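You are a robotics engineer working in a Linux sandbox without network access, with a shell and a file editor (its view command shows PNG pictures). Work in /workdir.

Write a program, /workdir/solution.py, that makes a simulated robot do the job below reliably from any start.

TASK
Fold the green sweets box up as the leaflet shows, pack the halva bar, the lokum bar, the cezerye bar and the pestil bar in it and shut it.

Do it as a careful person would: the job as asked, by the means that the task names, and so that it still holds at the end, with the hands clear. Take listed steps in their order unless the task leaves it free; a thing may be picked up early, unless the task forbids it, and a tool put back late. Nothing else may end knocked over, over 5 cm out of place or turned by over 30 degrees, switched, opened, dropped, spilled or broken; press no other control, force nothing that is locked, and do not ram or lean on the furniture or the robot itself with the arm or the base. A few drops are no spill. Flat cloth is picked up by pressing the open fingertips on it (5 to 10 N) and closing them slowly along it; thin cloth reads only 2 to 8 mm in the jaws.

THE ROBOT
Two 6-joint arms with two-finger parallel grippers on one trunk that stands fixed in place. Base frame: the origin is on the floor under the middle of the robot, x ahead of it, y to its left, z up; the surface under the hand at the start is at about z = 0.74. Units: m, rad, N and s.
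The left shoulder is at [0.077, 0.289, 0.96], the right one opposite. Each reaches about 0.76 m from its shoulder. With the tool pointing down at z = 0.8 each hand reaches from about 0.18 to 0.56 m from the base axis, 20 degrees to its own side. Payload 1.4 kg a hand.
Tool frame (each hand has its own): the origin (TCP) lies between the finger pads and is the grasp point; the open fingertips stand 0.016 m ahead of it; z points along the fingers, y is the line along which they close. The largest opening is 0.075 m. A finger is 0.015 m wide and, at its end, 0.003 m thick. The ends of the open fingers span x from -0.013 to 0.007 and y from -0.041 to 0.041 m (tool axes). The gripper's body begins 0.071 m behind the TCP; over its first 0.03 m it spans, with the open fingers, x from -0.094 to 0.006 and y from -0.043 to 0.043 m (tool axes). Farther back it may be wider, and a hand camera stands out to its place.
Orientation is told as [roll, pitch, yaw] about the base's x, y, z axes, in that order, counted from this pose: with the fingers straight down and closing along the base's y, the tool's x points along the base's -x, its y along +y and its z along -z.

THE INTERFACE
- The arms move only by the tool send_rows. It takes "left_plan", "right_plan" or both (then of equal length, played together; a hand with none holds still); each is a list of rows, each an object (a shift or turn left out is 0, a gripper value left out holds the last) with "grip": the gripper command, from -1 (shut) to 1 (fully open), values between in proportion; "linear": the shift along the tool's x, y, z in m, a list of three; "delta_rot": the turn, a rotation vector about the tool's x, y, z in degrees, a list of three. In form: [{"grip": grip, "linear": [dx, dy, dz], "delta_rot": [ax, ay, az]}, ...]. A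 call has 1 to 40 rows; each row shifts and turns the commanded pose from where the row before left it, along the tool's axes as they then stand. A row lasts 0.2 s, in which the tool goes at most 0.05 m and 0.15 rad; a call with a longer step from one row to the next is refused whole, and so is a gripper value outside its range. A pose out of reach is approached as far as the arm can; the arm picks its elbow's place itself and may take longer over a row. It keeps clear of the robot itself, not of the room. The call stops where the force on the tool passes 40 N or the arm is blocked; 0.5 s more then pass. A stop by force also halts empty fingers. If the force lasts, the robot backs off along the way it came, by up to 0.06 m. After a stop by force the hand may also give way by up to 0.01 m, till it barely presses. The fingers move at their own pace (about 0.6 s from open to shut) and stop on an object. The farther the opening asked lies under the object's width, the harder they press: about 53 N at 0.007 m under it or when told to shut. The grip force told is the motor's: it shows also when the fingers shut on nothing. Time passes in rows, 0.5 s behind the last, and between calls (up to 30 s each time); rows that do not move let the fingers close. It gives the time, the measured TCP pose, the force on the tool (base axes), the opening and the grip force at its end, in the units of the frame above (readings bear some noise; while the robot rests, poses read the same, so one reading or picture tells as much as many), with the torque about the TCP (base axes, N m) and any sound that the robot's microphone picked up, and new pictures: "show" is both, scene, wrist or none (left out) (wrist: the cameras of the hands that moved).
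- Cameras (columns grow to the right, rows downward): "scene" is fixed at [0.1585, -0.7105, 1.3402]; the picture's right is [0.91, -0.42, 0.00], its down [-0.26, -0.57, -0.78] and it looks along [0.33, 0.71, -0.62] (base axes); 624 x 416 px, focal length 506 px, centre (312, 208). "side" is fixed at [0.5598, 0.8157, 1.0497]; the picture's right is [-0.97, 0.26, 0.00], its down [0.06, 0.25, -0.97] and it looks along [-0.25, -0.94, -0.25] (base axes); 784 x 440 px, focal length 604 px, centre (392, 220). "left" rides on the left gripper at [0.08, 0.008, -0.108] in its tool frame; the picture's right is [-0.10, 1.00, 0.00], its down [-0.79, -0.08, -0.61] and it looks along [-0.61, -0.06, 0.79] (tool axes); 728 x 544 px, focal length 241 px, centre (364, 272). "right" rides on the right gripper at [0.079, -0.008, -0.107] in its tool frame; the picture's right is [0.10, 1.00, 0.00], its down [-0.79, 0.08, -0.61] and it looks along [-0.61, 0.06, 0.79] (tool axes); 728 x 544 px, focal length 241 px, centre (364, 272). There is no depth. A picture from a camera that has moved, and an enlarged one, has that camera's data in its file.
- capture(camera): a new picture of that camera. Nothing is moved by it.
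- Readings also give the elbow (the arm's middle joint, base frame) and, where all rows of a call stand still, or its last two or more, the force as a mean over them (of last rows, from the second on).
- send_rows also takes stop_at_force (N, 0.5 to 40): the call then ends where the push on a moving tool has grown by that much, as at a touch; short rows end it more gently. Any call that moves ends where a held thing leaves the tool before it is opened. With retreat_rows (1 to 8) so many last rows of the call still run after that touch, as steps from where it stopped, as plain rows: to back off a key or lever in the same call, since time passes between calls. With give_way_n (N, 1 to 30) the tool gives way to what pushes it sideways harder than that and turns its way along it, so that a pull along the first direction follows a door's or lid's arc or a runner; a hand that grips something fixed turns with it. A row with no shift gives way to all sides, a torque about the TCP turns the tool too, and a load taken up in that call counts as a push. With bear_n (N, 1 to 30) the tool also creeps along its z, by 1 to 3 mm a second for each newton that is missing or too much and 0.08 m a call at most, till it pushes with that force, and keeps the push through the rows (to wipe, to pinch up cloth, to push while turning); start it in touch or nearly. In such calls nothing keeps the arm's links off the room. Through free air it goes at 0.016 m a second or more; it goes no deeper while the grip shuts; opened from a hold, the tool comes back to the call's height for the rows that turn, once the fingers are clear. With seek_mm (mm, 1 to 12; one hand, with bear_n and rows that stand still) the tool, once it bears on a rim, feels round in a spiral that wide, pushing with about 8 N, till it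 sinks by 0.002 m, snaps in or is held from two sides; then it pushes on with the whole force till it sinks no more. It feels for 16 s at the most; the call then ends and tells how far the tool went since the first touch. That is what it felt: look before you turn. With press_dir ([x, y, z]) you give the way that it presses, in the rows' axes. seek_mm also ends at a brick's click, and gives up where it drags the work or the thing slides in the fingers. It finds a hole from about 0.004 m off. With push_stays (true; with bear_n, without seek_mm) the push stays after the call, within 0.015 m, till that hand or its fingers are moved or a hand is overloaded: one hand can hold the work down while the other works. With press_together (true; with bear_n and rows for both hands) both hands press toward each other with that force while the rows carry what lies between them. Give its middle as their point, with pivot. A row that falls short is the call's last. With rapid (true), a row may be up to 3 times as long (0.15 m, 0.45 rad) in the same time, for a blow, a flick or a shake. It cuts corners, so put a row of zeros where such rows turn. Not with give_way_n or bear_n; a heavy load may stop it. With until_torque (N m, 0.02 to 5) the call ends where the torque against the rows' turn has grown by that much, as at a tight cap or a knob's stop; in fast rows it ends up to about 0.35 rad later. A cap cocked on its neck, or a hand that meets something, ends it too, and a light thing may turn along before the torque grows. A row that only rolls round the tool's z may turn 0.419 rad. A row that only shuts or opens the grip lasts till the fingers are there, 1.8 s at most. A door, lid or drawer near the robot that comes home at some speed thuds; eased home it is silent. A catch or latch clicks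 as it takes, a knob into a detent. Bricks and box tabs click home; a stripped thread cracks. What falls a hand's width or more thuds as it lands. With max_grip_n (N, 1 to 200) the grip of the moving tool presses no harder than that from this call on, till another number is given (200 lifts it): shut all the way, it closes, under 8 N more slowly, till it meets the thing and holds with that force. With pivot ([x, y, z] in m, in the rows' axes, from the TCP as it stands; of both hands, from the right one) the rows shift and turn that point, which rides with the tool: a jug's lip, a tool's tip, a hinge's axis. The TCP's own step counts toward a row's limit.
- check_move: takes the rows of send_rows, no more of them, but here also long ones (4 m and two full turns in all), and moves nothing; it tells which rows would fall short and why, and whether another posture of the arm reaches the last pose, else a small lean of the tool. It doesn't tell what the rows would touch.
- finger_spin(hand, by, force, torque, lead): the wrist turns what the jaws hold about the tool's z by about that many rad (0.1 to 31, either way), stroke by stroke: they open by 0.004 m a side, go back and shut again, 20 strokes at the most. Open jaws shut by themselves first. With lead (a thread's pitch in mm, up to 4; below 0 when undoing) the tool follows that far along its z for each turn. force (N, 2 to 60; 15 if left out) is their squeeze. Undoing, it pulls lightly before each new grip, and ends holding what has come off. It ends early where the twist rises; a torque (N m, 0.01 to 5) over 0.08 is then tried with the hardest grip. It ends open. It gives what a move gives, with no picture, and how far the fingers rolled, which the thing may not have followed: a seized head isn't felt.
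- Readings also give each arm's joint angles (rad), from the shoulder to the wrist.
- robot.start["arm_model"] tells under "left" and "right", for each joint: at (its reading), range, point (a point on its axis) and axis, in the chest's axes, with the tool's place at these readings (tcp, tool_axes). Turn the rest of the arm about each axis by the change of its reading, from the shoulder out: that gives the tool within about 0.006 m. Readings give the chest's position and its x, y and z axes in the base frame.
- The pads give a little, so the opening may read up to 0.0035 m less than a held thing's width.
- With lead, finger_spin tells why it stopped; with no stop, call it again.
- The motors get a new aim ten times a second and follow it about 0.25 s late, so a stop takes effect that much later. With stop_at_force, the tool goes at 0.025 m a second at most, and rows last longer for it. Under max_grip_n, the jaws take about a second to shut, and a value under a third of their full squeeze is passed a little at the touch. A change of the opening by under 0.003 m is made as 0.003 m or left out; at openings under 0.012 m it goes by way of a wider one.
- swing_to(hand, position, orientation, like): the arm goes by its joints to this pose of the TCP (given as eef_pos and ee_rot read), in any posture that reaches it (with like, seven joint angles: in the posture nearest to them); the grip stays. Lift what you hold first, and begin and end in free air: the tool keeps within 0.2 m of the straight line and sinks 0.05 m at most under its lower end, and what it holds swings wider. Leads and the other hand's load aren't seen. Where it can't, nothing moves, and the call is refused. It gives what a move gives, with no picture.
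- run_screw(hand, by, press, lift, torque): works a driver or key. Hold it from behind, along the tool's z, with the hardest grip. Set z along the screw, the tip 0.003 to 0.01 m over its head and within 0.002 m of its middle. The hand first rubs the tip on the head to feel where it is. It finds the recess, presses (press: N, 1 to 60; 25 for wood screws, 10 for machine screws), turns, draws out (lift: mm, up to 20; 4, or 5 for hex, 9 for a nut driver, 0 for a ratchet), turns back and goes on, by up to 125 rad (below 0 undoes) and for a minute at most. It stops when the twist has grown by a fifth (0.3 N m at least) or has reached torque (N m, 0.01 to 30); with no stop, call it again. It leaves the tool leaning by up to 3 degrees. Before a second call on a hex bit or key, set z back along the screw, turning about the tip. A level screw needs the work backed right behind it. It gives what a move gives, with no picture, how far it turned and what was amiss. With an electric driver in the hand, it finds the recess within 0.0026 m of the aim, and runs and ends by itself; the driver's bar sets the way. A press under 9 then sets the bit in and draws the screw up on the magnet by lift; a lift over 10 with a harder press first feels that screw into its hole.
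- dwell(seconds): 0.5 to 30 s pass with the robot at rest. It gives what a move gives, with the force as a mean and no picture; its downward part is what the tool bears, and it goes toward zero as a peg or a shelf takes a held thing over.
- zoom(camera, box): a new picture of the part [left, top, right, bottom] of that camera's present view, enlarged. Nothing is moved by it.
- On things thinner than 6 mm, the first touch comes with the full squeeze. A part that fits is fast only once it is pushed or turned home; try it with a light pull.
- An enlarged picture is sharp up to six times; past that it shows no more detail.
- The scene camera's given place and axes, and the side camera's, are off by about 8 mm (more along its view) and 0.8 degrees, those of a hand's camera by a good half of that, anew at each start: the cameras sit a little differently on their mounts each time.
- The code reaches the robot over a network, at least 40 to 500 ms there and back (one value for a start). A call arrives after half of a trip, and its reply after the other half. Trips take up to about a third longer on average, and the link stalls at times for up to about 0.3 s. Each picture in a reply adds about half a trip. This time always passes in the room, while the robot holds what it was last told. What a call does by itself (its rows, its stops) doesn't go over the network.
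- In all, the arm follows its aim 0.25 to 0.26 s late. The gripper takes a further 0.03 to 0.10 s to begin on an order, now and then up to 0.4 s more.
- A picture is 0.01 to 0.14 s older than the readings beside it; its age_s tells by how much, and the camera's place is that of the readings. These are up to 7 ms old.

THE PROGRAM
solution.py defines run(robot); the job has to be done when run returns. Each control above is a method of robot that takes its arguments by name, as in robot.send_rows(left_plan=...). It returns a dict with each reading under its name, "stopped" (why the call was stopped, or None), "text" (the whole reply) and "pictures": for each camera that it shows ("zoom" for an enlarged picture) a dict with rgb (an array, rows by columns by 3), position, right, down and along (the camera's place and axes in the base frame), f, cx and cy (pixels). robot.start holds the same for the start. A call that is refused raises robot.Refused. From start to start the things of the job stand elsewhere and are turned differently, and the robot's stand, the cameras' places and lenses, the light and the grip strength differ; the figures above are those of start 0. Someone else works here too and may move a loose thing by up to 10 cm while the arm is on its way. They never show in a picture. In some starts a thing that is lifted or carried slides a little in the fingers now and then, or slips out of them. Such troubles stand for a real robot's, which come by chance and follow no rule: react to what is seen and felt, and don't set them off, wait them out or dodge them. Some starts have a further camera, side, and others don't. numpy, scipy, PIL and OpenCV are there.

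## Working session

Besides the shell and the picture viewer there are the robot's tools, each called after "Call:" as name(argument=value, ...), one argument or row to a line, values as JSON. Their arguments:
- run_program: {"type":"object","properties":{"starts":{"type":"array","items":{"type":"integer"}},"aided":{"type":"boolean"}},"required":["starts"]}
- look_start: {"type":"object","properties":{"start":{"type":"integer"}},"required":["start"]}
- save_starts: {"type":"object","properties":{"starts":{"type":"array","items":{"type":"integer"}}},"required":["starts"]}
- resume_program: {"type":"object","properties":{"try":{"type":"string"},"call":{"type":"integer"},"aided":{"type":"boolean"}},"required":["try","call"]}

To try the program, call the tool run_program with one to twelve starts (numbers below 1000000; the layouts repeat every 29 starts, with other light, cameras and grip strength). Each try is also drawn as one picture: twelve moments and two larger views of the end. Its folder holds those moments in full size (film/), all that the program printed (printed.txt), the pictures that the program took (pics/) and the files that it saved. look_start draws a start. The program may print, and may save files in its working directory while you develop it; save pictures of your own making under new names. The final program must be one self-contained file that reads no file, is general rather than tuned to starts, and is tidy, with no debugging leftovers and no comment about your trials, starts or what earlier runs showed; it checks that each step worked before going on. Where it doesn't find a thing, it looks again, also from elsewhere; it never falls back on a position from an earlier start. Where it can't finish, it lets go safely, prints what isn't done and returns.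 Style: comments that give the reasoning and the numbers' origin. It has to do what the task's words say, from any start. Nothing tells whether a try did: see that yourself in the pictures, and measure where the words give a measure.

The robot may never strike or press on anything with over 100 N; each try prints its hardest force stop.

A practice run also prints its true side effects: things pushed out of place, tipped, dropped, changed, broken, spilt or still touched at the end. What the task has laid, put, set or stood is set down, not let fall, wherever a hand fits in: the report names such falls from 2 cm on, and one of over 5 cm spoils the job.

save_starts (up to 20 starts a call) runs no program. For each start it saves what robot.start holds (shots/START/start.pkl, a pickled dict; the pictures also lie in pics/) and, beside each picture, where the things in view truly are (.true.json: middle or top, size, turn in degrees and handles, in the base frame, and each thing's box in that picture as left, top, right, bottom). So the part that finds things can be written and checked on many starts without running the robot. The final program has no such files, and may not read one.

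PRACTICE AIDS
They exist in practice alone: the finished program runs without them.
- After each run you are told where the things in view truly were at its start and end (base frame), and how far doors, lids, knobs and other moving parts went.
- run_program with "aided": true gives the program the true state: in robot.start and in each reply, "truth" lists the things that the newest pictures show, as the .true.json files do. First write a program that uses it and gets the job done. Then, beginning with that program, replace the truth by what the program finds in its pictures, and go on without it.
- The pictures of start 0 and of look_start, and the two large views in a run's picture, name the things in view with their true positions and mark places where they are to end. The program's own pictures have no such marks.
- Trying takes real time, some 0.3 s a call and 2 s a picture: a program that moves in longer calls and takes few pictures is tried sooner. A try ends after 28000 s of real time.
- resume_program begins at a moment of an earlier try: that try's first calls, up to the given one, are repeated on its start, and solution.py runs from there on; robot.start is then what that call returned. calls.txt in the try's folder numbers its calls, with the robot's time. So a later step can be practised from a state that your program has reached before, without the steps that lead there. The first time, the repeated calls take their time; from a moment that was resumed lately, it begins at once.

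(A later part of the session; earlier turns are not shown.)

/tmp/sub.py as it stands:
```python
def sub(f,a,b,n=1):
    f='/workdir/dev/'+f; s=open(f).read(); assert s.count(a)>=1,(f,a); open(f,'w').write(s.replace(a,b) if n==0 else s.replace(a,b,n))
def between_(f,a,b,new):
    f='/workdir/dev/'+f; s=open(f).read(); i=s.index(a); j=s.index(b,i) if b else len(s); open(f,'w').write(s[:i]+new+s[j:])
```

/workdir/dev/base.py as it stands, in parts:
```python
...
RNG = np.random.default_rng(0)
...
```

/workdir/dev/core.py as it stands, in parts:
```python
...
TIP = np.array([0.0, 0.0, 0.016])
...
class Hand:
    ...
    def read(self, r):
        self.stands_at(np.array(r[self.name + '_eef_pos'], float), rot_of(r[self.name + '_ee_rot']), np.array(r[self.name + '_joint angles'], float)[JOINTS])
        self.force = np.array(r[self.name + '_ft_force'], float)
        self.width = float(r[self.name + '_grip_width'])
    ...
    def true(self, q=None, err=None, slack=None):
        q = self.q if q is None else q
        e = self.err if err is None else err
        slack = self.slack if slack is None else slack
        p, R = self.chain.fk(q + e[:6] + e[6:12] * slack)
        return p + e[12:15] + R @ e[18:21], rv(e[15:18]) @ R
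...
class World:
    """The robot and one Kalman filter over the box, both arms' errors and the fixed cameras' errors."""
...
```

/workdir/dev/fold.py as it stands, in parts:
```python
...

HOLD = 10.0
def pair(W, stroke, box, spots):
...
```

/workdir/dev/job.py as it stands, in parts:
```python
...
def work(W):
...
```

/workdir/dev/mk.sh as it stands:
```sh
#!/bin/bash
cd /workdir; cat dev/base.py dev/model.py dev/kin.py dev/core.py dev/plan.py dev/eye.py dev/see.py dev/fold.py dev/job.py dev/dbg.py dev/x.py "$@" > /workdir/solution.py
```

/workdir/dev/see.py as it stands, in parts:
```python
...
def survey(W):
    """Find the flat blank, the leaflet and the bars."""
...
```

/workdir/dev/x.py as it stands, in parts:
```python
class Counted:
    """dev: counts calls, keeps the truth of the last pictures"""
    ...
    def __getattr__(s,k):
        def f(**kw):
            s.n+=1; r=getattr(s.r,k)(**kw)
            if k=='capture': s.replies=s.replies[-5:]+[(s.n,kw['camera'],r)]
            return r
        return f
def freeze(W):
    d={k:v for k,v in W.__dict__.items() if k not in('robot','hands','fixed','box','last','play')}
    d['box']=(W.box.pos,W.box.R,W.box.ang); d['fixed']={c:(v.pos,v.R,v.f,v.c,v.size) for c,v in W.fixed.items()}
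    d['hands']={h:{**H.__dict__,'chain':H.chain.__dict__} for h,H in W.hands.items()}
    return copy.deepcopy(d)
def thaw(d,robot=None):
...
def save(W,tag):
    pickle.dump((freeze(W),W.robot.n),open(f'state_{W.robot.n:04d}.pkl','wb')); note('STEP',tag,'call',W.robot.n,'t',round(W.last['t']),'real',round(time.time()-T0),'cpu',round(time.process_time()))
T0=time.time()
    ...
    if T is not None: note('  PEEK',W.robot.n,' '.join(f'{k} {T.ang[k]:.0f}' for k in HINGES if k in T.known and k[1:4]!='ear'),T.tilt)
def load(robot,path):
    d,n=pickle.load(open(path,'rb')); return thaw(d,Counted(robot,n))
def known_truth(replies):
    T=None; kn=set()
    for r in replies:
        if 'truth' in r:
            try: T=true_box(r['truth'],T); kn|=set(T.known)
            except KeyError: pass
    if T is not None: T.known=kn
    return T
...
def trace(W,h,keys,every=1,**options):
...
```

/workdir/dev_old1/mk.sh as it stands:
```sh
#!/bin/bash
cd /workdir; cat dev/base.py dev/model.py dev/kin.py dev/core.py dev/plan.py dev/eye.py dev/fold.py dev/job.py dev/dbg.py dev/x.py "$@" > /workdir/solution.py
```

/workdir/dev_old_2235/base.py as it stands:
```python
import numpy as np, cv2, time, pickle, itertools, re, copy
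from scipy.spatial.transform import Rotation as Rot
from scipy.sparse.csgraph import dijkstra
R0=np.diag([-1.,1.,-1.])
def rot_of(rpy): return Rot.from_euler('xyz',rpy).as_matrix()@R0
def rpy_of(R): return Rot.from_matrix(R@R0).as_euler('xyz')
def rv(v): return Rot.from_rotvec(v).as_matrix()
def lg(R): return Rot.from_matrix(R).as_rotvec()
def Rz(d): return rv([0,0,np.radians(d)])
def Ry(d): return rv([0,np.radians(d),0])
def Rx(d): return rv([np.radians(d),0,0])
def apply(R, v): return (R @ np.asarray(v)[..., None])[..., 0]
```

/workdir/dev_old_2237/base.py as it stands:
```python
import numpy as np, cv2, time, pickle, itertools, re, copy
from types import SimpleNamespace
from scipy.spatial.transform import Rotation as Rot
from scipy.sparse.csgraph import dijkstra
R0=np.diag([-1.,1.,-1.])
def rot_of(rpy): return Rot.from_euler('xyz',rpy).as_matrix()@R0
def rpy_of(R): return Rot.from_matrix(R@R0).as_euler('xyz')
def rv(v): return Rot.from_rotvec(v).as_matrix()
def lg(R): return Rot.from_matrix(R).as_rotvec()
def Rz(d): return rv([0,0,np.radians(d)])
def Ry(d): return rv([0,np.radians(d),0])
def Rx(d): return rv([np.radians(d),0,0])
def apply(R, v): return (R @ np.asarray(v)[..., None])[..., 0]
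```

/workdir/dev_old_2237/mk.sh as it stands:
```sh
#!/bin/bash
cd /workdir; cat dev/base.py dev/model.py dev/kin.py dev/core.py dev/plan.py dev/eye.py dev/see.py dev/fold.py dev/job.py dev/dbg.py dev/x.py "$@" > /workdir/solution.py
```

```bash
cd /workdir; python3 - <<'E'
exec(open('/tmp/sub.py').read())
sub('x.py',"""            if k=='capture': s.replies""","""            s.latest=r
            if k=='capture': s.replies""")
sub('x.py','def load(robot','''TR=open('trace.pkl','wb')
_took=World.took
def took(W,r):
    _took(W,r); T=known_truth([r])
    pickle.dump(dict(n=W.robot.n,t=r['t'],box=(W.box.pos,W.box.R),true=None if T is None else (T.pos,T.R,{k:T.ang[k] for k in T.known},T.tilt),
        hands={h:dict(pose=H.true(),aim=H.true(H.aim),push=H.push,width=H.width,force=H.force) for h,H in W.hands.items()}),TR); TR.flush()
    return r
World.took=took
def load(robot''')
sub('x.py',"def freeze(W):\n    d={k:v for k,v in W.__dict__.items() if k not in('robot','hands','fixed','box','last','play')}","def freeze(W):\n    d={k:v for k,v in W.__dict__.items() if k not in('robot','hands','fixed','box','last','play')}; d['rng']=RNG.bit_generator.state")
sub('x.py',"    d,n=pickle.load(open(path,'rb')); return thaw(d,Counted(robot,n))","    d,n=pickle.load(open(path,'rb'))\n    if 'rng' in d: RNG.bit_generator.state=d['rng']\n    return thaw(d,Counted(robot,n))")
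sub('fold.py','HOLD = 10.0','HOLD = 14.0')
E
cat > dev/e55.py <<'E'
def run2(robot):
    W=World(Counted(robot)); survey(W)
    global next_step
    ns=next_step
    def next_step(W):
        s=ns(W)
        if s[0].startswith('side') and 'upright' not in s[0] and W.tries[s[0]]<3: return s
        for n in('side+','side-'):
            if W.box.ang[n]<79 and W.tries[n]<2: return n,partial(bend,W,n)
    work(W); save(W,'end')
E
dev/mk.sh dev/e55.py
```

```text
(no output)
```

Call:
run_program(
  starts=[7,12,23,28],
  aided=true,
)

```text
start 7: the program ran to its end; ended at 413 s after 220 calls; force stops 0; side effects: gb box is still touched; picture: runs/085_start7/film.png
truly, at the start (base frame, m): green sweets box middle [0.394, -0.186, 0.741], turned 9.0 degrees; halva bar middle [0.297, 0.228, 0.749], turned 61.0 degrees; green sweets box inside top [0.394, -0.184, 0.743], turned 9.0 degrees; lokum bar middle [0.627, 0.201, 0.749], turned -118.0 degrees; cezerye bar middle [0.319, -0.429, 0.749], turned -13.0 degrees; pestil bar middle [0.487, -0.405, 0.749], turned -77.0 degrees; green sweets box left lid wing middle [0.259, -0.029, 0.741], turned to 0.0 degrees (shut 90.0, open 0.0); green sweets box lid middle [0.367, -0.015, 0.741], turned to -0.0 degrees (shut 90.0, open 0.0); green sweets box lid flap middle [0.354, 0.064, 0.741], turned to 0.0 degrees (shut 90.0, open 0.0); green sweets box left back ear middle [0.263, -0.117, 0.741], turned to 0.0 degrees (shut 90.0, open 0.0); green sweets box back wall middle [0.38, -0.098, 0.741], turned to -0.0 degrees (shut 90.0, open 0.0); green sweets box left front ear middle [0.291, -0.295, 0.741], turned to -0.0 degrees (shut 90.0, open 0.0); green sweets box left side middle [0.276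, -0.205, 0.741], turned to 0.0 degrees (shut 90.0, open 0.0); green sweets box front wall middle [0.408, -0.274, 0.741], turned to -0.0 degrees (shut 90.0, open 0.0); green sweets box wall top middle [0.412, -0.299, 0.741], turned to -0.0 degrees (shut 90.0, open 0.0); green sweets box inner wall middle [0.416, -0.324, 0.741], turned to 0.0 degrees (shut 90.0, open 0.0)
truly, at the end (base frame, m): green sweets box middle [0.398, -0.182, 0.741], turned 43.0 degrees; halva bar middle [0.297, 0.228, 0.749], turned 61.0 degrees; green sweets box inside top [0.397, -0.181, 0.743], turned 43.0 degrees; lokum bar middle [0.627, 0.201, 0.749], turned -118.0 degrees; cezerye bar middle [0.319, -0.429, 0.749], turned -13.0 degrees; pestil bar middle [0.487, -0.405, 0.749], turned -77.0 degrees; green sweets box right side middle [0.473, -0.112, 0.763], turned to 74.3 degrees (shut 90.0, open 0.0); green sweets box front wall middle [0.459, -0.248, 0.742], turned to 0.0 degrees (shut 90.0, open 0.0); green sweets box back wall middle [0.337, -0.117, 0.741], turned to 0.0 degrees (shut 90.0, open 0.0); green sweets box right back ear middle [0.413, -0.047, 0.763], turned to -1.4 degrees (shut 90.0, open 0.0); green sweets box left side middle [0.325, -0.25, 0.764], turned to 82.4 degrees (shut 90.0, open 0.0); green sweets box wall top middle [0.476, -0.267, 0.742], turned to -0.0 degrees (shut 90.0, open 0.0); green sweets box right front ear middle [0.536, -0.179, 0.763], turned to -1.3 degrees (shut 90.0, open 0.0); green sweets box left back ear middle [0.261, -0.189, 0.763], turned to -11.8 degrees (shut 90.0, open 0.0); green sweets box left front ear middle [0.383, -0.321, 0.763], turned to -11.8 degrees (shut 90.0, open 0.0); green sweets box inner wall middle [0.494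, -0.285, 0.742], turned to -0.0 degrees (shut 90.0, open 0.0)
truly, parts that move: green sweets box left lid wing turns from 90 (shut) to 0 (open) degrees: 0 at the start, 0 to 0 on the way, 0 at the end; green sweets box lid turns from 90 (shut) to 0 (open) degrees: -0 at the start, -0 to -0 on the way, -0 at the end; green sweets box lid flap turns from 90 (shut) to 0 (open) degrees: 0 at the start, 0 to 0 on the way, 0 at the end; green sweets box left back ear turns from 90 (shut) to 0 (open) degrees: 0 at the start, -11.8 to 0 on the way, -11.8 at the end; green sweets box back wall turns from 90 (shut) to 0 (open) degrees: -0 at the start, -0 to 0.2 on the way, 0 at the end; green sweets box left front ear turns from 90 (shut) to 0 (open) degrees: -0 at the start, -11.8 to -0 on the way, -11.8 at the end; green sweets box left side turns from 90 (shut) to 0 (open) degrees: 0 at the start, 0 to 137.2 on the way, 82.4 at the end; green sweets box front wall turns from 90 (shut) to 0 (open) degrees: -0 at the start, -0 to 0.1 on the way, 0 at the end

start 12: the program ran to its end; ended at 330 s after 210 calls; force stops 0; side effects: gb box is still touched; picture: runs/085_start12/film.png
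truly, at the start (base frame, m): green sweets box middle [0.37, 0.008, 0.741], turned 1.0 degrees; halva bar middle [0.567, 0.266, 0.749], turned -8.0 degrees; green sweets box inside top [0.37, 0.01, 0.743], turned 1.0 degrees; lokum bar middle [0.356, 0.365, 0.749], turned 61.0 degrees; cezerye bar middle [0.582, -0.415, 0.749], turned 62.0 degrees; pestil bar middle [0.287, -0.271, 0.749], turned -114.0 degrees; green sweets box left front ear middle [0.252, -0.085, 0.741], turned to -0.0 degrees (shut 90.0, open 0.0); green sweets box back wall middle [0.368, 0.098, 0.741], turned to -0.0 degrees (shut 90.0, open 0.0); green sweets box inner wall middle [0.372, -0.132, 0.741], turned to 0.0 degrees (shut 90.0, open 0.0); green sweets box left back ear middle [0.25, 0.095, 0.741], turned to 0.0 degrees (shut 90.0, open 0.0); green sweets box wall top middle [0.371, -0.107, 0.741], turned to -0.0 degrees (shut 90.0, open 0.0); green sweets box front wall middle [0.371, -0.081, 0.741], turned to -0.0 degrees (shut 90.0, open 0.0); green sweets box lid middle [0.367, 0.182, 0.741], turned to -0.0 degrees (shut 90.0, open 0.0); green sweets box left lid wing middle [0.258, 0.183, 0.741], turned to 0.0 degrees (shut 90.0, open 0.0); green sweets box left side middle [0.251, 0.007, 0.741], turned to 0.0 degrees (shut 90.0, open 0.0); green sweets box lid flap middle [0.366, 0.261, 0.741], turned to 0.0 degrees (shut 90.0, open 0.0)
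truly, at the end (base frame, m): green sweets box middle [0.44, 0.013, 0.741], turned 1.0 degrees; halva bar middle [0.567, 0.266, 0.749], turned -8.0 degrees; green sweets box inside top [0.44, 0.015, 0.743], turned 1.0 degrees; lokum bar middle [0.356, 0.365, 0.749], turned 61.0 degrees; cezerye bar middle [0.582, -0.415, 0.749], turned 62.0 degrees; pestil bar middle [0.287, -0.271, 0.749], turned -114.0 degrees; green sweets box front wall middle [0.442, -0.076, 0.742], turned to 0.0 degrees (shut 90.0, open 0.0); green sweets box left side middle [0.342, 0.011, 0.764], turned to 84.3 degrees (shut 90.0, open 0.0); green sweets box wall top middle [0.443, -0.102, 0.742], turned to -0.0 degrees (shut 90.0, open 0.0); green sweets box inner wall middle [0.443, -0.128, 0.742], turned to -0.0 degrees (shut 90.0, open 0.0); green sweets box left back ear middle [0.33, 0.097, 0.763], turned to -23.1 degrees (shut 90.0, open 0.0); green sweets box right side middle [0.538, 0.015, 0.764], turned to 86.4 degrees (shut 90.0, open 0.0); green sweets box left front ear middle [0.332, -0.079, 0.763], turned to -23.1 degrees (shut 90.0, open 0.0); green sweets box right front ear middle [0.554, -0.073, 0.763], turned to -28.8 degrees (shut 90.0, open 0.0); green sweets box back wall middle [0.438, 0.102, 0.742], turned to 0.0 degrees (shut 90.0, open 0.0); green sweets box right back ear middle [0.549, 0.101, 0.763], turned to -28.9 degrees (shut 90.0, open 0.0)
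truly, parts that move: green sweets box left front ear turns from 90 (shut) to 0 (open) degrees: -0 at the start, -23.1 to -0 on the way, -23.1 at the end; green sweets box back wall turns from 90 (shut) to 0 (open) degrees: -0 at the start, -0 to 0.1 on the way, 0 at the end; green sweets box inner wall turns from 90 (shut) to 0 (open) degrees: 0 at the start, 0 to 0 on the way, -0 at the end; green sweets box left back ear turns from 90 (shut) to 0 (open) degrees: 0 at the start, -23.1 to 0 on the way, -23.1 at the end; green sweets box wall top turns from 90 (shut) to 0 (open) degrees: -0 at the start, -0 to -0 on the way, -0 at the end; green sweets box front wall turns from 90 (shut) to 0 (open) degrees: -0 at the start, -0 to -0 on the way, 0 at the end; green sweets box lid turns from 90 (shut) to 0 (open) degrees: -0 at the start, -0 to 0.1 on the way, -0 at the end; green sweets box left lid wing turns from 90 (shut) to 0 (open) degrees: 0 at the start, 0 to 0.1 on the way, 0.1 at the end

start 23: the program ran to its end; ended at 349 s after 188 calls; force stops 0; side effects: gb box is still touched; picture: runs/085_start23/film.png
truly, at the start (base frame, m): green sweets box middle [0.358, 0.125, 0.741], turned -167.0 degrees; halva bar middle [0.373, 0.373, 0.749], turned 5.0 degrees; green sweets box inside top [0.359, 0.123, 0.743], turned -167.0 degrees; lokum bar middle [0.224, 0.419, 0.749], turned 78.0 degrees; cezerye bar middle [0.353, -0.224, 0.749], turned 30.0 degrees; pestil bar middle [0.193, -0.212, 0.749], turned 116.0 degrees; green sweets box right lid wing middle [0.293, -0.072, 0.741], turned to 0.0 degrees (shut 90.0, open 0.0); green sweets box right back ear middle [0.263, 0.011, 0.741], turned to 0.0 degrees (shut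 90.0, open 0.0); green sweets box inner wall middle [0.325, 0.261, 0.741], turned to 0.0 degrees (shut 90.0, open 0.0); green sweets box wall top middle [0.331, 0.237, 0.741], turned to -0.0 degrees (shut 90.0, open 0.0); green sweets box front wall middle [0.337, 0.211, 0.741], turned to -0.0 degrees (shut 90.0, open 0.0); green sweets box left front ear middle [0.452, 0.242, 0.741], turned to -0.0 degrees (shut 90.0, open 0.0); green sweets box lid middle [0.398, -0.044, 0.741], turned to -0.0 degrees (shut 90.0, open 0.0); green sweets box back wall middle [0.379, 0.038, 0.741], turned to -0.0 degrees (shut 90.0, open 0.0); green sweets box right side middle [0.242, 0.097, 0.741], turned to 0.0 degrees (shut 90.0, open 0.0); green sweets box lid flap middle [0.417, -0.121, 0.741], turned to 0.0 degrees (shut 90.0, open 0.0)
truly, at the end (base frame, m): green sweets box middle [0.415, 0.144, 0.741], turned 179.0 degrees; halva bar middle [0.373, 0.373, 0.749], turned 5.0 degrees; green sweets box inside top [0.415, 0.142, 0.743], turned 179.0 degrees; lokum bar middle [0.224, 0.419, 0.749], turned 78.0 degrees; cezerye bar middle [0.353, -0.224, 0.749], turned 30.0 degrees; pestil bar middle [0.193, -0.212, 0.749], turned 116.0 degrees; green sweets box back wall middle [0.413, 0.054, 0.742], turned to 0.0 degrees (shut 90.0, open 0.0); green sweets box right side middle [0.315, 0.146, 0.764], turned to 82.8 degrees (shut 90.0, open 0.0); green sweets box right front ear middle [0.31, 0.237, 0.763], turned to -14.6 degrees (shut 90.0, open 0.0); green sweets box right back ear middle [0.307, 0.058, 0.763], turned to -14.6 degrees (shut 90.0, open 0.0); green sweets box left side middle [0.513, 0.141, 0.764], turned to 85.6 degrees (shut 90.0, open 0.0); green sweets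 box left back ear middle [0.524, 0.056, 0.763], turned to -31.0 degrees (shut 90.0, open 0.0); green sweets box front wall middle [0.417, 0.233, 0.742], turned to 0.0 degrees (shut 90.0, open 0.0); green sweets box lid middle [0.411, -0.03, 0.742], turned to -0.0 degrees (shut 90.0, open 0.0); green sweets box wall top middle [0.417, 0.259, 0.742], turned to -0.0 degrees (shut 90.0, open 0.0); green sweets box right lid wing middle [0.302, -0.03, 0.742], turned to 0.1 degrees (shut 90.0, open 0.0)
truly, parts that move: green sweets box right lid wing turns from 90 (shut) to 0 (open) degrees: 0 at the start, 0 to 0.1 on the way, 0.1 at the end; green sweets box right back ear turns from 90 (shut) to 0 (open) degrees: 0 at the start, -14.6 to 0 on the way, -14.6 at the end; green sweets box inner wall turns from 90 (shut) to 0 (open) degrees: 0 at the start, 0 to 0 on the way, -0 at the end; green sweets box wall top turns from 90 (shut) to 0 (open) degrees: -0 at the start, -0 to -0 on the way, -0 at the end; green sweets box front wall turns from 90 (shut) to 0 (open) degrees: -0 at the start, -0 to -0 on the way, 0 at the end; green sweets box left front ear turns from 90 (shut) to 0 (open) degrees: -0 at the start, -31 to -0 on the way, -31 at the end; green sweets box lid turns from 90 (shut) to 0 (open) degrees: -0 at the start, -0 to -0 on the way, -0 at the end; green sweets box back wall turns from 90 (shut) to 0 (open) degrees: -0 at the start, -0 to 0.1 on the way, 0 at the end

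start 28: the program ran to its end; ended at 352 s after 218 calls; force stops 0; side effects: gb box is still touched; picture: runs/085_start28/film.png
truly, at the start (base frame, m): green sweets box middle [0.499, 0.122, 0.741], turned 3.0 degrees; halva bar middle [0.384, 0.4, 0.749], turned -131.0 degrees; green sweets box inside top [0.499, 0.124, 0.743], turned 3.0 degrees; lokum bar middle [0.67, 0.287, 0.749], turned 0.0 degrees; cezerye bar middle [0.38, -0.232, 0.749], turned 107.0 degrees; pestil bar middle [0.538, -0.199, 0.749], turned -16.0 degrees; green sweets box left back ear middle [0.376, 0.205, 0.741], turned to 0.0 degrees (shut 90.0, open 0.0); green sweets box left lid wing middle [0.382, 0.293, 0.741], turned to 0.0 degrees (shut 90.0, open 0.0); green sweets box left side middle [0.38, 0.116, 0.741], turned to 0.0 degrees (shut 90.0, open 0.0); green sweets box left front ear middle [0.385, 0.025, 0.741], turned to -0.0 degrees (shut 90.0, open 0.0); green sweets box back wall middle [0.495, 0.211, 0.741], turned to -0.0 degrees (shut 90.0, open 0.0); green sweets box lid middle [0.491, 0.295, 0.741], turned to -0.0 degrees (shut 90.0, open 0.0); green sweets box lid flap middle [0.487, 0.374, 0.741], turned to 0.0 degrees (shut 90.0, open 0.0); green sweets box inner wall middle [0.506, -0.018, 0.741], turned to 0.0 degrees (shut 90.0, open 0.0); green sweets box front wall middle [0.504, 0.033, 0.741], turned to -0.0 degrees (shut 90.0, open 0.0); green sweets box wall top middle [0.505, 0.007, 0.741], turned to -0.0 degrees (shut 90.0, open 0.0)
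truly, at the end (base frame, m): green sweets box middle [0.508, 0.119, 0.741], turned 45.0 degrees; halva bar middle [0.382, 0.401, 0.749], turned -134.0 degrees; green sweets box inside top [0.507, 0.12, 0.743], turned 45.0 degrees; lokum bar middle [0.679, 0.288, 0.749], turned 1.0 degrees; cezerye bar middle [0.38, -0.232, 0.749], turned 107.0 degrees; pestil bar middle [0.538, -0.199, 0.749], turned -16.0 degrees; green sweets box left side middle [0.439, 0.05, 0.764], turned to 87.9 degrees (shut 90.0, open 0.0); green sweets box back wall middle [0.445, 0.182, 0.741], turned to 0.0 degrees (shut 90.0, open 0.0); green sweets box front wall middle [0.571, 0.056, 0.742], turned to 0.1 degrees (shut 90.0, open 0.0); green sweets box right side middle [0.577, 0.188, 0.764], turned to 87.6 degrees (shut 90.0, open 0.0); green sweets box left back ear middle [0.37, 0.099, 0.763], turned to -34.5 degrees (shut 90.0, open 0.0); green sweets box left front ear middle [0.489, -0.023, 0.763], turned to -34.4 degrees (shut 90.0, open 0.0); green sweets box wall top middle [0.59, 0.038, 0.742], turned to -0.0 degrees (shut 90.0, open 0.0); green sweets box right back ear middle [0.528, 0.258, 0.763], turned to -36.5 degrees (shut 90.0, open 0.0); green sweets box right front ear middle [0.65, 0.139, 0.763], turned to -36.5 degrees (shut 90.0, open 0.0); green sweets box inner wall middle [0.608, 0.02, 0.742], turned to -0.0 degrees (shut 90.0, open 0.0)
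truly, parts that move: green sweets box left back ear turns from 90 (shut) to 0 (open) degrees: 0 at the start, -34.5 to 0 on the way, -34.5 at the end; green sweets box left lid wing turns from 90 (shut) to 0 (open) degrees: 0 at the start, 0 to 0 on the way, 0 at the end; green sweets box left side turns from 90 (shut) to 0 (open) degrees: 0 at the start, 0 to 145.1 on the way, 87.9 at the end; green sweets box left front ear turns from 90 (shut) to 0 (open) degrees: -0 at the start, -34.5 to -0 on the way, -34.4 at the end; green sweets box back wall turns from 90 (shut) to 0 (open) degrees: -0 at the start, -0.4 to -0 on the way, 0 at the end; green sweets box lid turns from 90 (shut) to 0 (open) degrees: -0 at the start, -0 to -0 on the way, 0 at the end; green sweets box lid flap turns from 90 (shut) to 0 (open) degrees: 0 at the start, 0 to 0 on the way, 0 at the end; green sweets box inner wall turns from 90 (shut) to 0 (open) degrees: 0 at the start, 0 to 0 on the way, -0 at the end
```

```bash
cd /workdir; python3 dev/st.py 085_start7,085_start12,085_start23,085_start28 'side. #' | cut -c1-130; cat > dev/tr.py <<'E'
import sys,pickle,numpy as np
# tr.py dir first last hand creases [every]
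d,a,b,h,names=sys.argv[1:6]; every=int(sys.argv[6]) if len(sys.argv)>6 else 1; f=open(f'/workdir/runs/{d}/trace.pkl','rb'); R=[]
while True:
    try: R.append(pickle.load(f))
    except EOFError: break
R=[r for r in R if int(a)<=r['n']<=int(b)]; h={'l':'left','r':'right'}[h]; T0=next((r['true'] for r in R if r['true']),None); TIP=np.array([0,0,0.016])
def s(v): return ','.join(str(int(round(x))) for x in v)
for i,r in enumerate(R[::every]):
    H=r['hands'][h]; p,Q=H['pose']; pa,Qa=H['aim']; bp,bR=r['box']; T=r['true']; tip=p+Q@TIP
    mv=(T[0]-T0[0]) if T else np.zeros(3)
    print(r['n'],'tip',s((tip-bp-mv)@bR*1000),'lag',s((pa+Qa@TIP-tip)@bR*1000),'P',s(H['push'][:3]@bR),f"w{H['width']*1000:.0f}" if H['width']>0.002 else '',
      ('| '+' '.join(f'{T[2][k]:.0f}' if k in T[2] else '?' for k in names.split(','))+' mv '+s((mv@bR*1000)[:2])+(f' tilt{T[3]}' if T[3] else '')) if T else '', 'z '+s(Q[:,2]@bR*10)+' x '+s(Q[:,0]@bR*10) if i%12==0 else '')
E
```

```text
== 085_start7
27 side- #1: r0.75 BAIL0.0 > side- 63
64 side- #2: r0.92 > bear- -12 fear- 5 side- 82 !fear- 5/-12
108 side+ #1: S r1.1 l0.84 BAIL0.0 > side+ 70 !fear- 4/-12
168 side+ #2: l1.04 > side+ 55 !fear- 4/-12
206 side+ #3: l0.99 BAIL0.0 > side+ 73 !fear- 4/-12
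== 085_start12
24 side+ #1: l0.59 BAIL0.0 > side+ 59
59 side+ #2: l0.94 > side+ 85 !fear+ -0/-29 bear+ -1/-29
114 side- #1: S l0.95 r0.82 MOVED > bear- -6 fear- -5 side- 77 !fear+ 0/-29 bear+ -0/-29
174 side- #2: l1.0 > bear- -21 side- 84 !fear+ 1/-29 bear+ -0/-29 fear- -7/-23
== 085_start23
25 side- #1: l0.77 > bear- -7 fear- -8 side- 86 !fear- -8/-31 bear- -7/-31
99 side+ #1: S l1.12 l0.73 BAIL0.0 > fear- -24 side+ 56 !bear- -7/-31
158 side+ #2: l0.93 > fear+ -14 fear- -32 side+ 83 !bear+ -2/-15 bear- -6/-31
== 085_start28
24 side- #1: l0.85 > side- 77
104 side+ #1: l0.75 BAIL0.0 > side+ 62
139 side+ #2: l0.93 > side+ 85 !fear+ -2/-36 bear+ 3/-36
179 side- #2: r1.08 > bear- -6 side- 84 !fear+ -3/-36 bear+ 3/-36 fear- -1/-34 bear- -6/-34
```

```bash
cd /workdir && ls && wc -l dev/*.py | tail -80 && cat dev/mk.sh
```

```text
dev
dev_old1
dev_old_2235
dev_old_2237
geo.py
pics
runs
shots
solution.py
start0
    12 dev/e2.py
    31 dev/e20.py
     9 dev/e21.py
     8 dev/e22.py
     4 dev/e23.py
     9 dev/e24.py
     3 dev/e25.py
     5 dev/e26.py
    23 dev/e27.py
     4 dev/e28.py
    19 dev/e29.py
    22 dev/e3.py
    13 dev/e30.py
    12 dev/e31.py
    33 dev/e32.py
    35 dev/e33.py
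     7 dev/e34.py
     6 dev/e35.py
     4 dev/e36.py
    12 dev/e37.py
    12 dev/e38.py
     9 dev/e39.py
    22 dev/e4.py
     3 dev/e40.py
     4 dev/e41.py
     3 dev/e42.py
    10 dev/e43.py
    24 dev/e44.py
    17 dev/e45.py
    24 dev/e46.py
     8 dev/e47.py
    14 dev/e48.py
    21 dev/e49.py
    14 dev/e5.py
    20 dev/e50.py
     6 dev/e51.py
     8 dev/e52.py
    17 dev/e53.py
     5 dev/e54.py
    10 dev/e55.py
    18 dev/e6.py
    26 dev/e7.py
    38 dev/e8.py
    35 dev/e9.py
    41 dev/eye.py
    10 dev/f1.py
    18 dev/f2.py
    13 dev/f3.py
     9 dev/f4.py
     9 dev/f5.py
    39 dev/feas.py
   509 dev/fold.py
     6 dev/full.py
   417 dev/job.py
   115 dev/kin.py
    14 dev/lay.py
   205 dev/model.py
    14 dev/mont.py
    53 dev/off.py
    52 dev/oldfit.py
    22 dev/outl.py
   236 dev/plan.py
    24 dev/rect.py
   200 dev/see.py
    23 dev/st.py
    14 dev/t1.py
    18 dev/t10.py
    15 dev/t11.py
    19 dev/t12.py
    16 dev/t2.py
    12 dev/t3.py
    44 dev/t4.py
    11 dev/t5.py
    28 dev/t6.py
    20 dev/t7.py
    19 dev/t8.py
    24 dev/t9.py
    13 dev/tr.py
    83 dev/x.py
  3647 total
#!/bin/bash
cd /workdir; cat dev/base.py dev/model.py dev/kin.py dev/core.py dev/plan.py dev/eye.py dev/see.py dev/fold.py dev/job.py dev/dbg.py dev/x.py "$@" > /workdir/solution.py
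```

```bash
cd /workdir && cat dev/base.py dev/model.py
```

```text
import numpy as np, cv2, time, pickle, itertools, re, copy
from collections import Counter
from functools import partial
from types import SimpleNamespace
from scipy.spatial.transform import Rotation as Rot
from scipy.sparse.csgraph import dijkstra
RNG = np.random.default_rng(0)
R0=np.diag([-1.,1.,-1.])
def rot_of(rpy): return Rot.from_euler('xyz',rpy).as_matrix()@R0
def rpy_of(R): return Rot.from_matrix(R@R0).as_euler('xyz')
def rv(v): return Rot.from_rotvec(v).as_matrix()
def lg(R): return Rot.from_matrix(R).as_rotvec()
def Rz(d): return rv([0,0,np.radians(d)])
def Ry(d): return rv([0,np.radians(d),0])
def Rx(d): return rv([np.radians(d),0,0])
def apply(R, v): return (R @ np.asarray(v)[..., None])[..., 0]
# ---------------------------------------------------------------- the blank
CARD = 0.003
def _mirror(half):
    return half + [(-x, y) for x, y in reversed(half)]
def _panels():
    P = {}
    def add(name, parent, pivot, axis, outline):
        P[name] = dict(parent=parent, pivot=np.array([*pivot, 0.]) / 1000, axis=np.array([*axis, 0.]),
                       outline=np.array(outline, float) / 1000)
    add('base', None, (0, 0), (1, 0), _mirror([(96.5, -66.6), (96.5, -63.1), (96.5, 63.1), (96.5, 66.6)]))
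    add('front', 'base', (0, -66.6), (-1, 0), _mirror([(96.5, -66.6), (98, -73), (98, -111.5), (93.5, -111.5)]))
    add('top', 'front', (0, -111.5), (-1, 0), _mirror([(93.5, -111.5), (93.5, -118.3)]))
    add('inner', 'top', (0, -118.3), (-1, 0), _mirror([(93.5, -118.3), (90, -159.9), (70.7, -159.9), (68, -162.9), (38, -162.9), (35.2, -159.9)]))
    add('back', 'base', (0, 66.6), (1, 0), _mirror([(96.5, 66.6), (96.5, 111.5), (92.5, 111.5)]))
    add('lid', 'back', (0, 111.5), (1, 0), _mirror([(92.5, 111.5), (92.5, 118.4), (92.5, 227.4), (92.5, 234.5), (87.3, 234.5)]))
    add('flap', 'lid', (0, 234.5), (1, 0), _mirror([(87.3, 234.5), (75.5, 271)]))
    for tag, s in (('+', 1), ('-', -1)):
        def side(points):
            return [(s * x, y) for x, y in points]
        add('side' + tag, 'base', (s * 96.5, 0), (0, -s), side([(96.5, -63.1), (100.5, -63.1), (139.2, -63.1), (141.5, -63.1), (141.5, 63.1), (139.2, 63.1), (100.5, 63.1), (96.5, 63.1)]))
        add('fear' + tag, 'side' + tag, (0, -63.1), (-1, 0), side([(100.5, -63.1), (139.2, -63.1), (139.2, -100.8), (129.2, -120.6), (100.5, -120.6)]))
        add('bear' + tag, 'side' + tag, (0, 63.1), (1, 0), side([(100.5, 63.1), (139.2, 63.1), (139.2, 95.3), (129.7, 114.6), (100.5, 114.6)]))
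        add('wing' + tag, 'lid', (s * 91.8, 0), (0, -s), side([(92.5, 118.4), (99.5, 119.6), (106, 123.5), (114.7, 132.8), (121.6, 143), (129.1, 158), (129.1, 213), (92.5, 227.4)]))
    return P
PANELS = _panels()
NAMES = list(PANELS)
HINGES = NAMES[1:]
SLOTS = [np.array([(s * 35, -57.3), (s * 72, -57.3), (s * 72, -62.6), (s * 35, -62.6)]) / 1000 for s in (1, -1)]

def _edges(step=0.005):
    """Sample points on the outlines: panel, place, tangent, outward normal, cut (True) or crease."""
    rows = []
    rings = [(i, PANELS[n]['outline'], 1) for i, n in enumerate(NAMES)] + [(0, s, -1) for s in SLOTS]
    keys = [set() for _ in NAMES]
    for i, ring, _ in rings:
        for a, b in zip(ring, np.roll(ring, -1, 0)):
            keys[i].add(frozenset((tuple(a), tuple(b))))
    for i, ring, sense in rings:
        nxt = np.roll(ring, -1, 0)
        sense *= np.sign(np.sum(ring[:, 0] * nxt[:, 1] - ring[:, 1] * nxt[:, 0]))
        for a, b in zip(ring, nxt):
            length = np.linalg.norm(b - a)
            if length < 0.0055:
                continue
            t = (b - a) / length
            other = [j for j in range(len(NAMES)) if j != i and frozenset((tuple(a), tuple(b))) in keys[j]]
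            n = max(1, int(length / step))
            for u in (np.arange(n) + 0.5) / n:
                rows.append((i, *(a + u * (b - a)), *t, sense * t[1], -sense * t[0], other[0] if other else -1))
    rows = np.array(rows)
    z = np.zeros((len(rows), 1))
    return rows[:, 0].astype(int), np.c_[rows[:, 1:3], z], np.c_[rows[:, 3:5], z], np.c_[rows[:, 5:7], z], rows[:, 7].astype(int)
E_PANEL, E_POINT, E_TAN, E_OUT, E_OTHER = _edges()

def _label_map():
    lab = np.full((1000, 640), -1, np.int16)
    for i, n in enumerate(NAMES):
        cv2.fillPoly(lab, [np.round((PANELS[n]['outline'] + [0.16, 0.2]) * 2000 * 16).astype(np.int32)], i, shift=4)
    for s in SLOTS:
        cv2.fillPoly(lab, [np.round((s + [0.16, 0.2]) * 2000 * 16).astype(np.int32)], -1, shift=4)
    return lab
LABELS = _label_map()

def axis_turn(axis, angle):
    x, y, z = axis
    K = np.array([[0, -z, y], [z, 0, -x], [-y, x, 0]])
    return np.eye(3) + np.sin(angle) * K + (1 - np.cos(angle)) * K @ K

class Box:
    """Pose of the floor panel (its mid-plane) and the 14 crease angles in degrees."""
    def __init__(self, pos, R, angles=None):
        self.pos, self.R = np.array(pos, float), np.array(R, float)
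        self.ang = dict.fromkeys(HINGES, 0.0)
        self.ang.update(angles or {})
    def copy(self, **angles):
        return Box(self.pos, self.R, {**self.ang, **angles})
    def with_(self, angles):
        return Box(self.pos, self.R, {**self.ang, **angles})
    @property
    def yaw(self):
        return np.degrees(np.arctan2(self.R[1, 0], self.R[0, 0]))
    def frames(self):
        Rs, ts = [self.R], [self.pos]
        for n in HINGES:
            p = PANELS[n]
            j = NAMES.index(p['parent'])
            Q = axis_turn(p['axis'], np.radians(self.ang[n]))
            Rs.append(Rs[j] @ Q)
            ts.append(ts[j] + Rs[j] @ (p['pivot'] - Q @ p['pivot']))
        return np.array(Rs), np.array(ts)
    def at(self, x, y, z=0.0, panel='base'):
        """Base-frame place of a point given in mm in the flat blank's axes, riding on a panel."""
        Rs, ts = self.frames()
        i = NAMES.index(panel)
        return ts[i] + Rs[i] @ (np.array([x, y, z]) / 1000)
    def local(self, P):
        return (np.asarray(P) - self.pos) @ self.R * 1000

def first_hit(frames, eye, rays):
    """For rays from eye: the parameter and the panel of the nearest hit (inf and -1 for none)."""
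    best, who = np.full(len(rays), np.inf), np.full(len(rays), -1)
    for i, (R, t) in enumerate(zip(*frames)):
        o, d = (eye - t) @ R, rays @ R
        with np.errstate(divide='ignore', invalid='ignore'):
            s = np.nan_to_num(-o[2] / d[:, 2], nan=-1, posinf=-1, neginf=-1)
        ij = np.clip((o[:2] + s[:, None] * d[:, :2] + [0.16, 0.2]) * 2000 + 0.5, 0, [639, 999]).astype(int)
        hit = (LABELS[ij[:, 1], ij[:, 0]] == i) & (s > 0) & (s < best)
        best[hit], who[hit] = s[hit], i
    return best, who

class View:
    """A picture with its camera; R's columns are the camera's right, down and along."""
    def __init__(self, pic):
        self.rgb = np.asarray(pic['rgb'])
        self.pos = np.array(pic['position'], float)
        self.R = Rot.from_matrix(np.array([pic['right'], pic['down'], pic['along']], float).T).as_matrix()
        self.f, self.c = float(pic['f']), np.array([pic['cx'], pic['cy']], float) - 0.5
        self.size = np.array(self.rgb.shape[1::-1])
        self._feat, self.colours, self.balls = None, None, (np.zeros((0, 3)), np.zeros(0))
    def hidden(self, P):
        """Whether an arm is in the way of each point."""
        c, r = self.balls[0] - self.pos, self.balls[1] + 0.003
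        far = np.linalg.norm(c, axis=1) > r + 0.03
        c, r, d = c[far], r[far], np.linalg.norm(P - self.pos, axis=1, keepdims=True)
        along = (P - self.pos) / d @ c.T
        return np.any((along > 0) & (along < d) & (np.sum(c * c, 1) - along ** 2 < r * r), 1)
    def project(self, P):
        q = (np.asarray(P) - self.pos) @ self.R
        return self.c + self.f * q[..., :2] / np.maximum(q[..., 2:], 1e-3), q[..., 2]
    def rays(self, uv):
        uv = np.asarray(uv, float)
        return np.concatenate([(uv - self.c) / self.f, np.ones(uv.shape[:-1] + (1,))], -1) @ self.R.T
    def on_plane(self, uv, z):
        d = self.rays(uv)
        return self.pos + d * ((z - self.pos[2]) / d[..., 2:])
    @property
    def feat(self):
        """Per pixel: greenness (card about 0.25, wood under -0.05, grey 0) and log brightness."""
        if self._feat is None:
            im = cv2.GaussianBlur(self.rgb.astype(np.float32), (0, 0), 0.7)
            r, g, b = im[..., 0], im[..., 1], im[..., 2]
            green = np.minimum(g - r, 2 * (g - b) + 0.15 * g) / (g + r + 12)
            self._feat = np.dstack([green, np.log(g + 6)])
        return self._feat
    def sample(self, uv):
        uv = uv.astype(np.float32)
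        return cv2.remap(self.feat, uv[..., 0], uv[..., 1], cv2.INTER_LINEAR, borderMode=cv2.BORDER_REPLICATE)

def visible_edges(box, view):
    """Outline samples that the view can see, each on the card's face that looks at the camera."""
    Rs, ts = frames = box.frames()
    R, t = Rs[E_PANEL], ts[E_PANEL]
    mid = t + np.einsum('nij,nj->ni', R, E_POINT)
    ray = mid - view.pos
    dist = np.linalg.norm(ray, axis=1)
    facing = -np.einsum('ni,ni->n', R[:, :, 2], ray) / dist
    flat = E_POINT + np.sign(facing)[:, None] * [0, 0, CARD / 2]
    P = t + np.einsum('nij,nj->ni', R, flat)
    uv, depth = view.project(P)
    tan = view.project(P + 0.001 * np.einsum('nij,nj->ni', R, E_TAN))[0] - uv
    out = view.project(P + 0.001 * np.einsum('nij,nj->ni', R, E_OUT))[0] - uv
    normal = np.c_[tan[:, 1], -tan[:, 0]] / (np.linalg.norm(tan, axis=1, keepdims=True) + 1e-9)
    normal *= np.sign(np.sum(normal * out, 1))[:, None]
    ok = (depth > 0.03) & (np.abs(facing) > 0.1) & np.all((uv > 3) & (uv < view.size - 4), 1)
    # A crease counts only where it is a silhouette: its two panels show opposite faces.
    Ro = Rs[E_OTHER]
    ok &= (E_OTHER < 0) | (np.sign(facing) != np.sign(-np.einsum('ni,ni->n', Ro[:, :, 2], ray)))
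    inside = t + np.einsum('nij,nj->ni', R, flat - 0.0015 * E_OUT)
    s, who = first_hit(frames, view.pos, inside - view.pos)
    ok &= ((s > 0.995) | (who == E_PANEL)) & ~view.hidden(P)
    px_per_m = view.f / np.maximum(depth, 0.03)
    behind = first_hit(frames, view.pos, view.rays(uv + normal * (0.0022 * px_per_m)[:, None]))[1]
    # Where the cut side of the card shows, it is a brown line even against green.
    cut_shows = (E_OTHER < 0) * np.maximum(0, -np.einsum('nij,nj,ni->n', R, E_OUT, ray) / dist) * CARD * px_per_m
    k = np.flatnonzero(ok)
    return dict(k=k, flat=flat[k], uv=uv[k], normal=normal[k], scale=px_per_m[k], behind=behind[k], cut=cut_shows[k])

def find_edges(view, e, reach):
    """Along each sample's normal, the nearest clear end of the green face within reach (m)."""
    n = len(e['k'])
    if n == 0:
        return np.zeros(0), np.zeros(0)
    half = np.maximum(reach * e['scale'], 3.0)
    N = int(np.clip(half.max(), 6, 60))
    step = np.maximum(half / N, 0.5)
    s = np.arange(-N - 3, N + 4)[None] * step[:, None]
    uv = e['uv'][:, None] + s[..., None] * e['normal'][:, None]
    tan = np.c_[-e['normal'][:, 1], e['normal'][:, 0]][:, None] * np.maximum(1, 0.0007 * e['scale'])[:, None, None]
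    F = (view.sample(uv) + view.sample(uv + tan) + view.sample(uv - tan)) / 3
    g, lum = F[..., 0], F[..., 1]
    inner, outer = (g[:, 1:-5] + g[:, :-6]) / 2, np.minimum(g[:, 5:-1], g[:, 6:])
    drop = (g[:, 1:-5] + g[:, 2:-4] - g[:, 4:-2] - g[:, 5:-1]) / 2
    shade = np.abs(lum[:, 1:-5] + lum[:, 2:-4] - lum[:, 4:-2] - lum[:, 5:-1]) / 2
    on_green = ((e['behind'] >= 0) & (e['cut'] < 1.0))[:, None]
    score = np.where(on_green, np.maximum(drop, 0.4 * shade * (outer > 0.1)), drop) * (inner > 0.1)
    s = s[:, 3:-3]
    score *= (np.abs(s) <= half[:, None]) & np.all((uv > 0) & (uv < view.size - 1), 2)[:, 3:-3]
    peak = np.zeros_like(score, bool)
    peak[:, 1:-1] = (score[:, 1:-1] >= score[:, :-2]) & (score[:, 1:-1] > score[:, 2:]) & (score[:, 1:-1] > 0.04)
    j = np.clip(np.argmax(peak * np.minimum(score, 0.15) * (1.2 - np.abs(s) / half[:, None]), 1), 1, score.shape[1] - 2)
    i = np.arange(n)
    a, b, c = score[i, j - 1], score[i, j], score[i, j + 1]
    offset = s[i, j] + step * np.clip(0.5 * (a - c) / np.minimum(a - 2 * b + c, -1e-6), -0.5, 0.5)
    return offset, peak[i, j] * np.minimum(1, b / 0.12)
```

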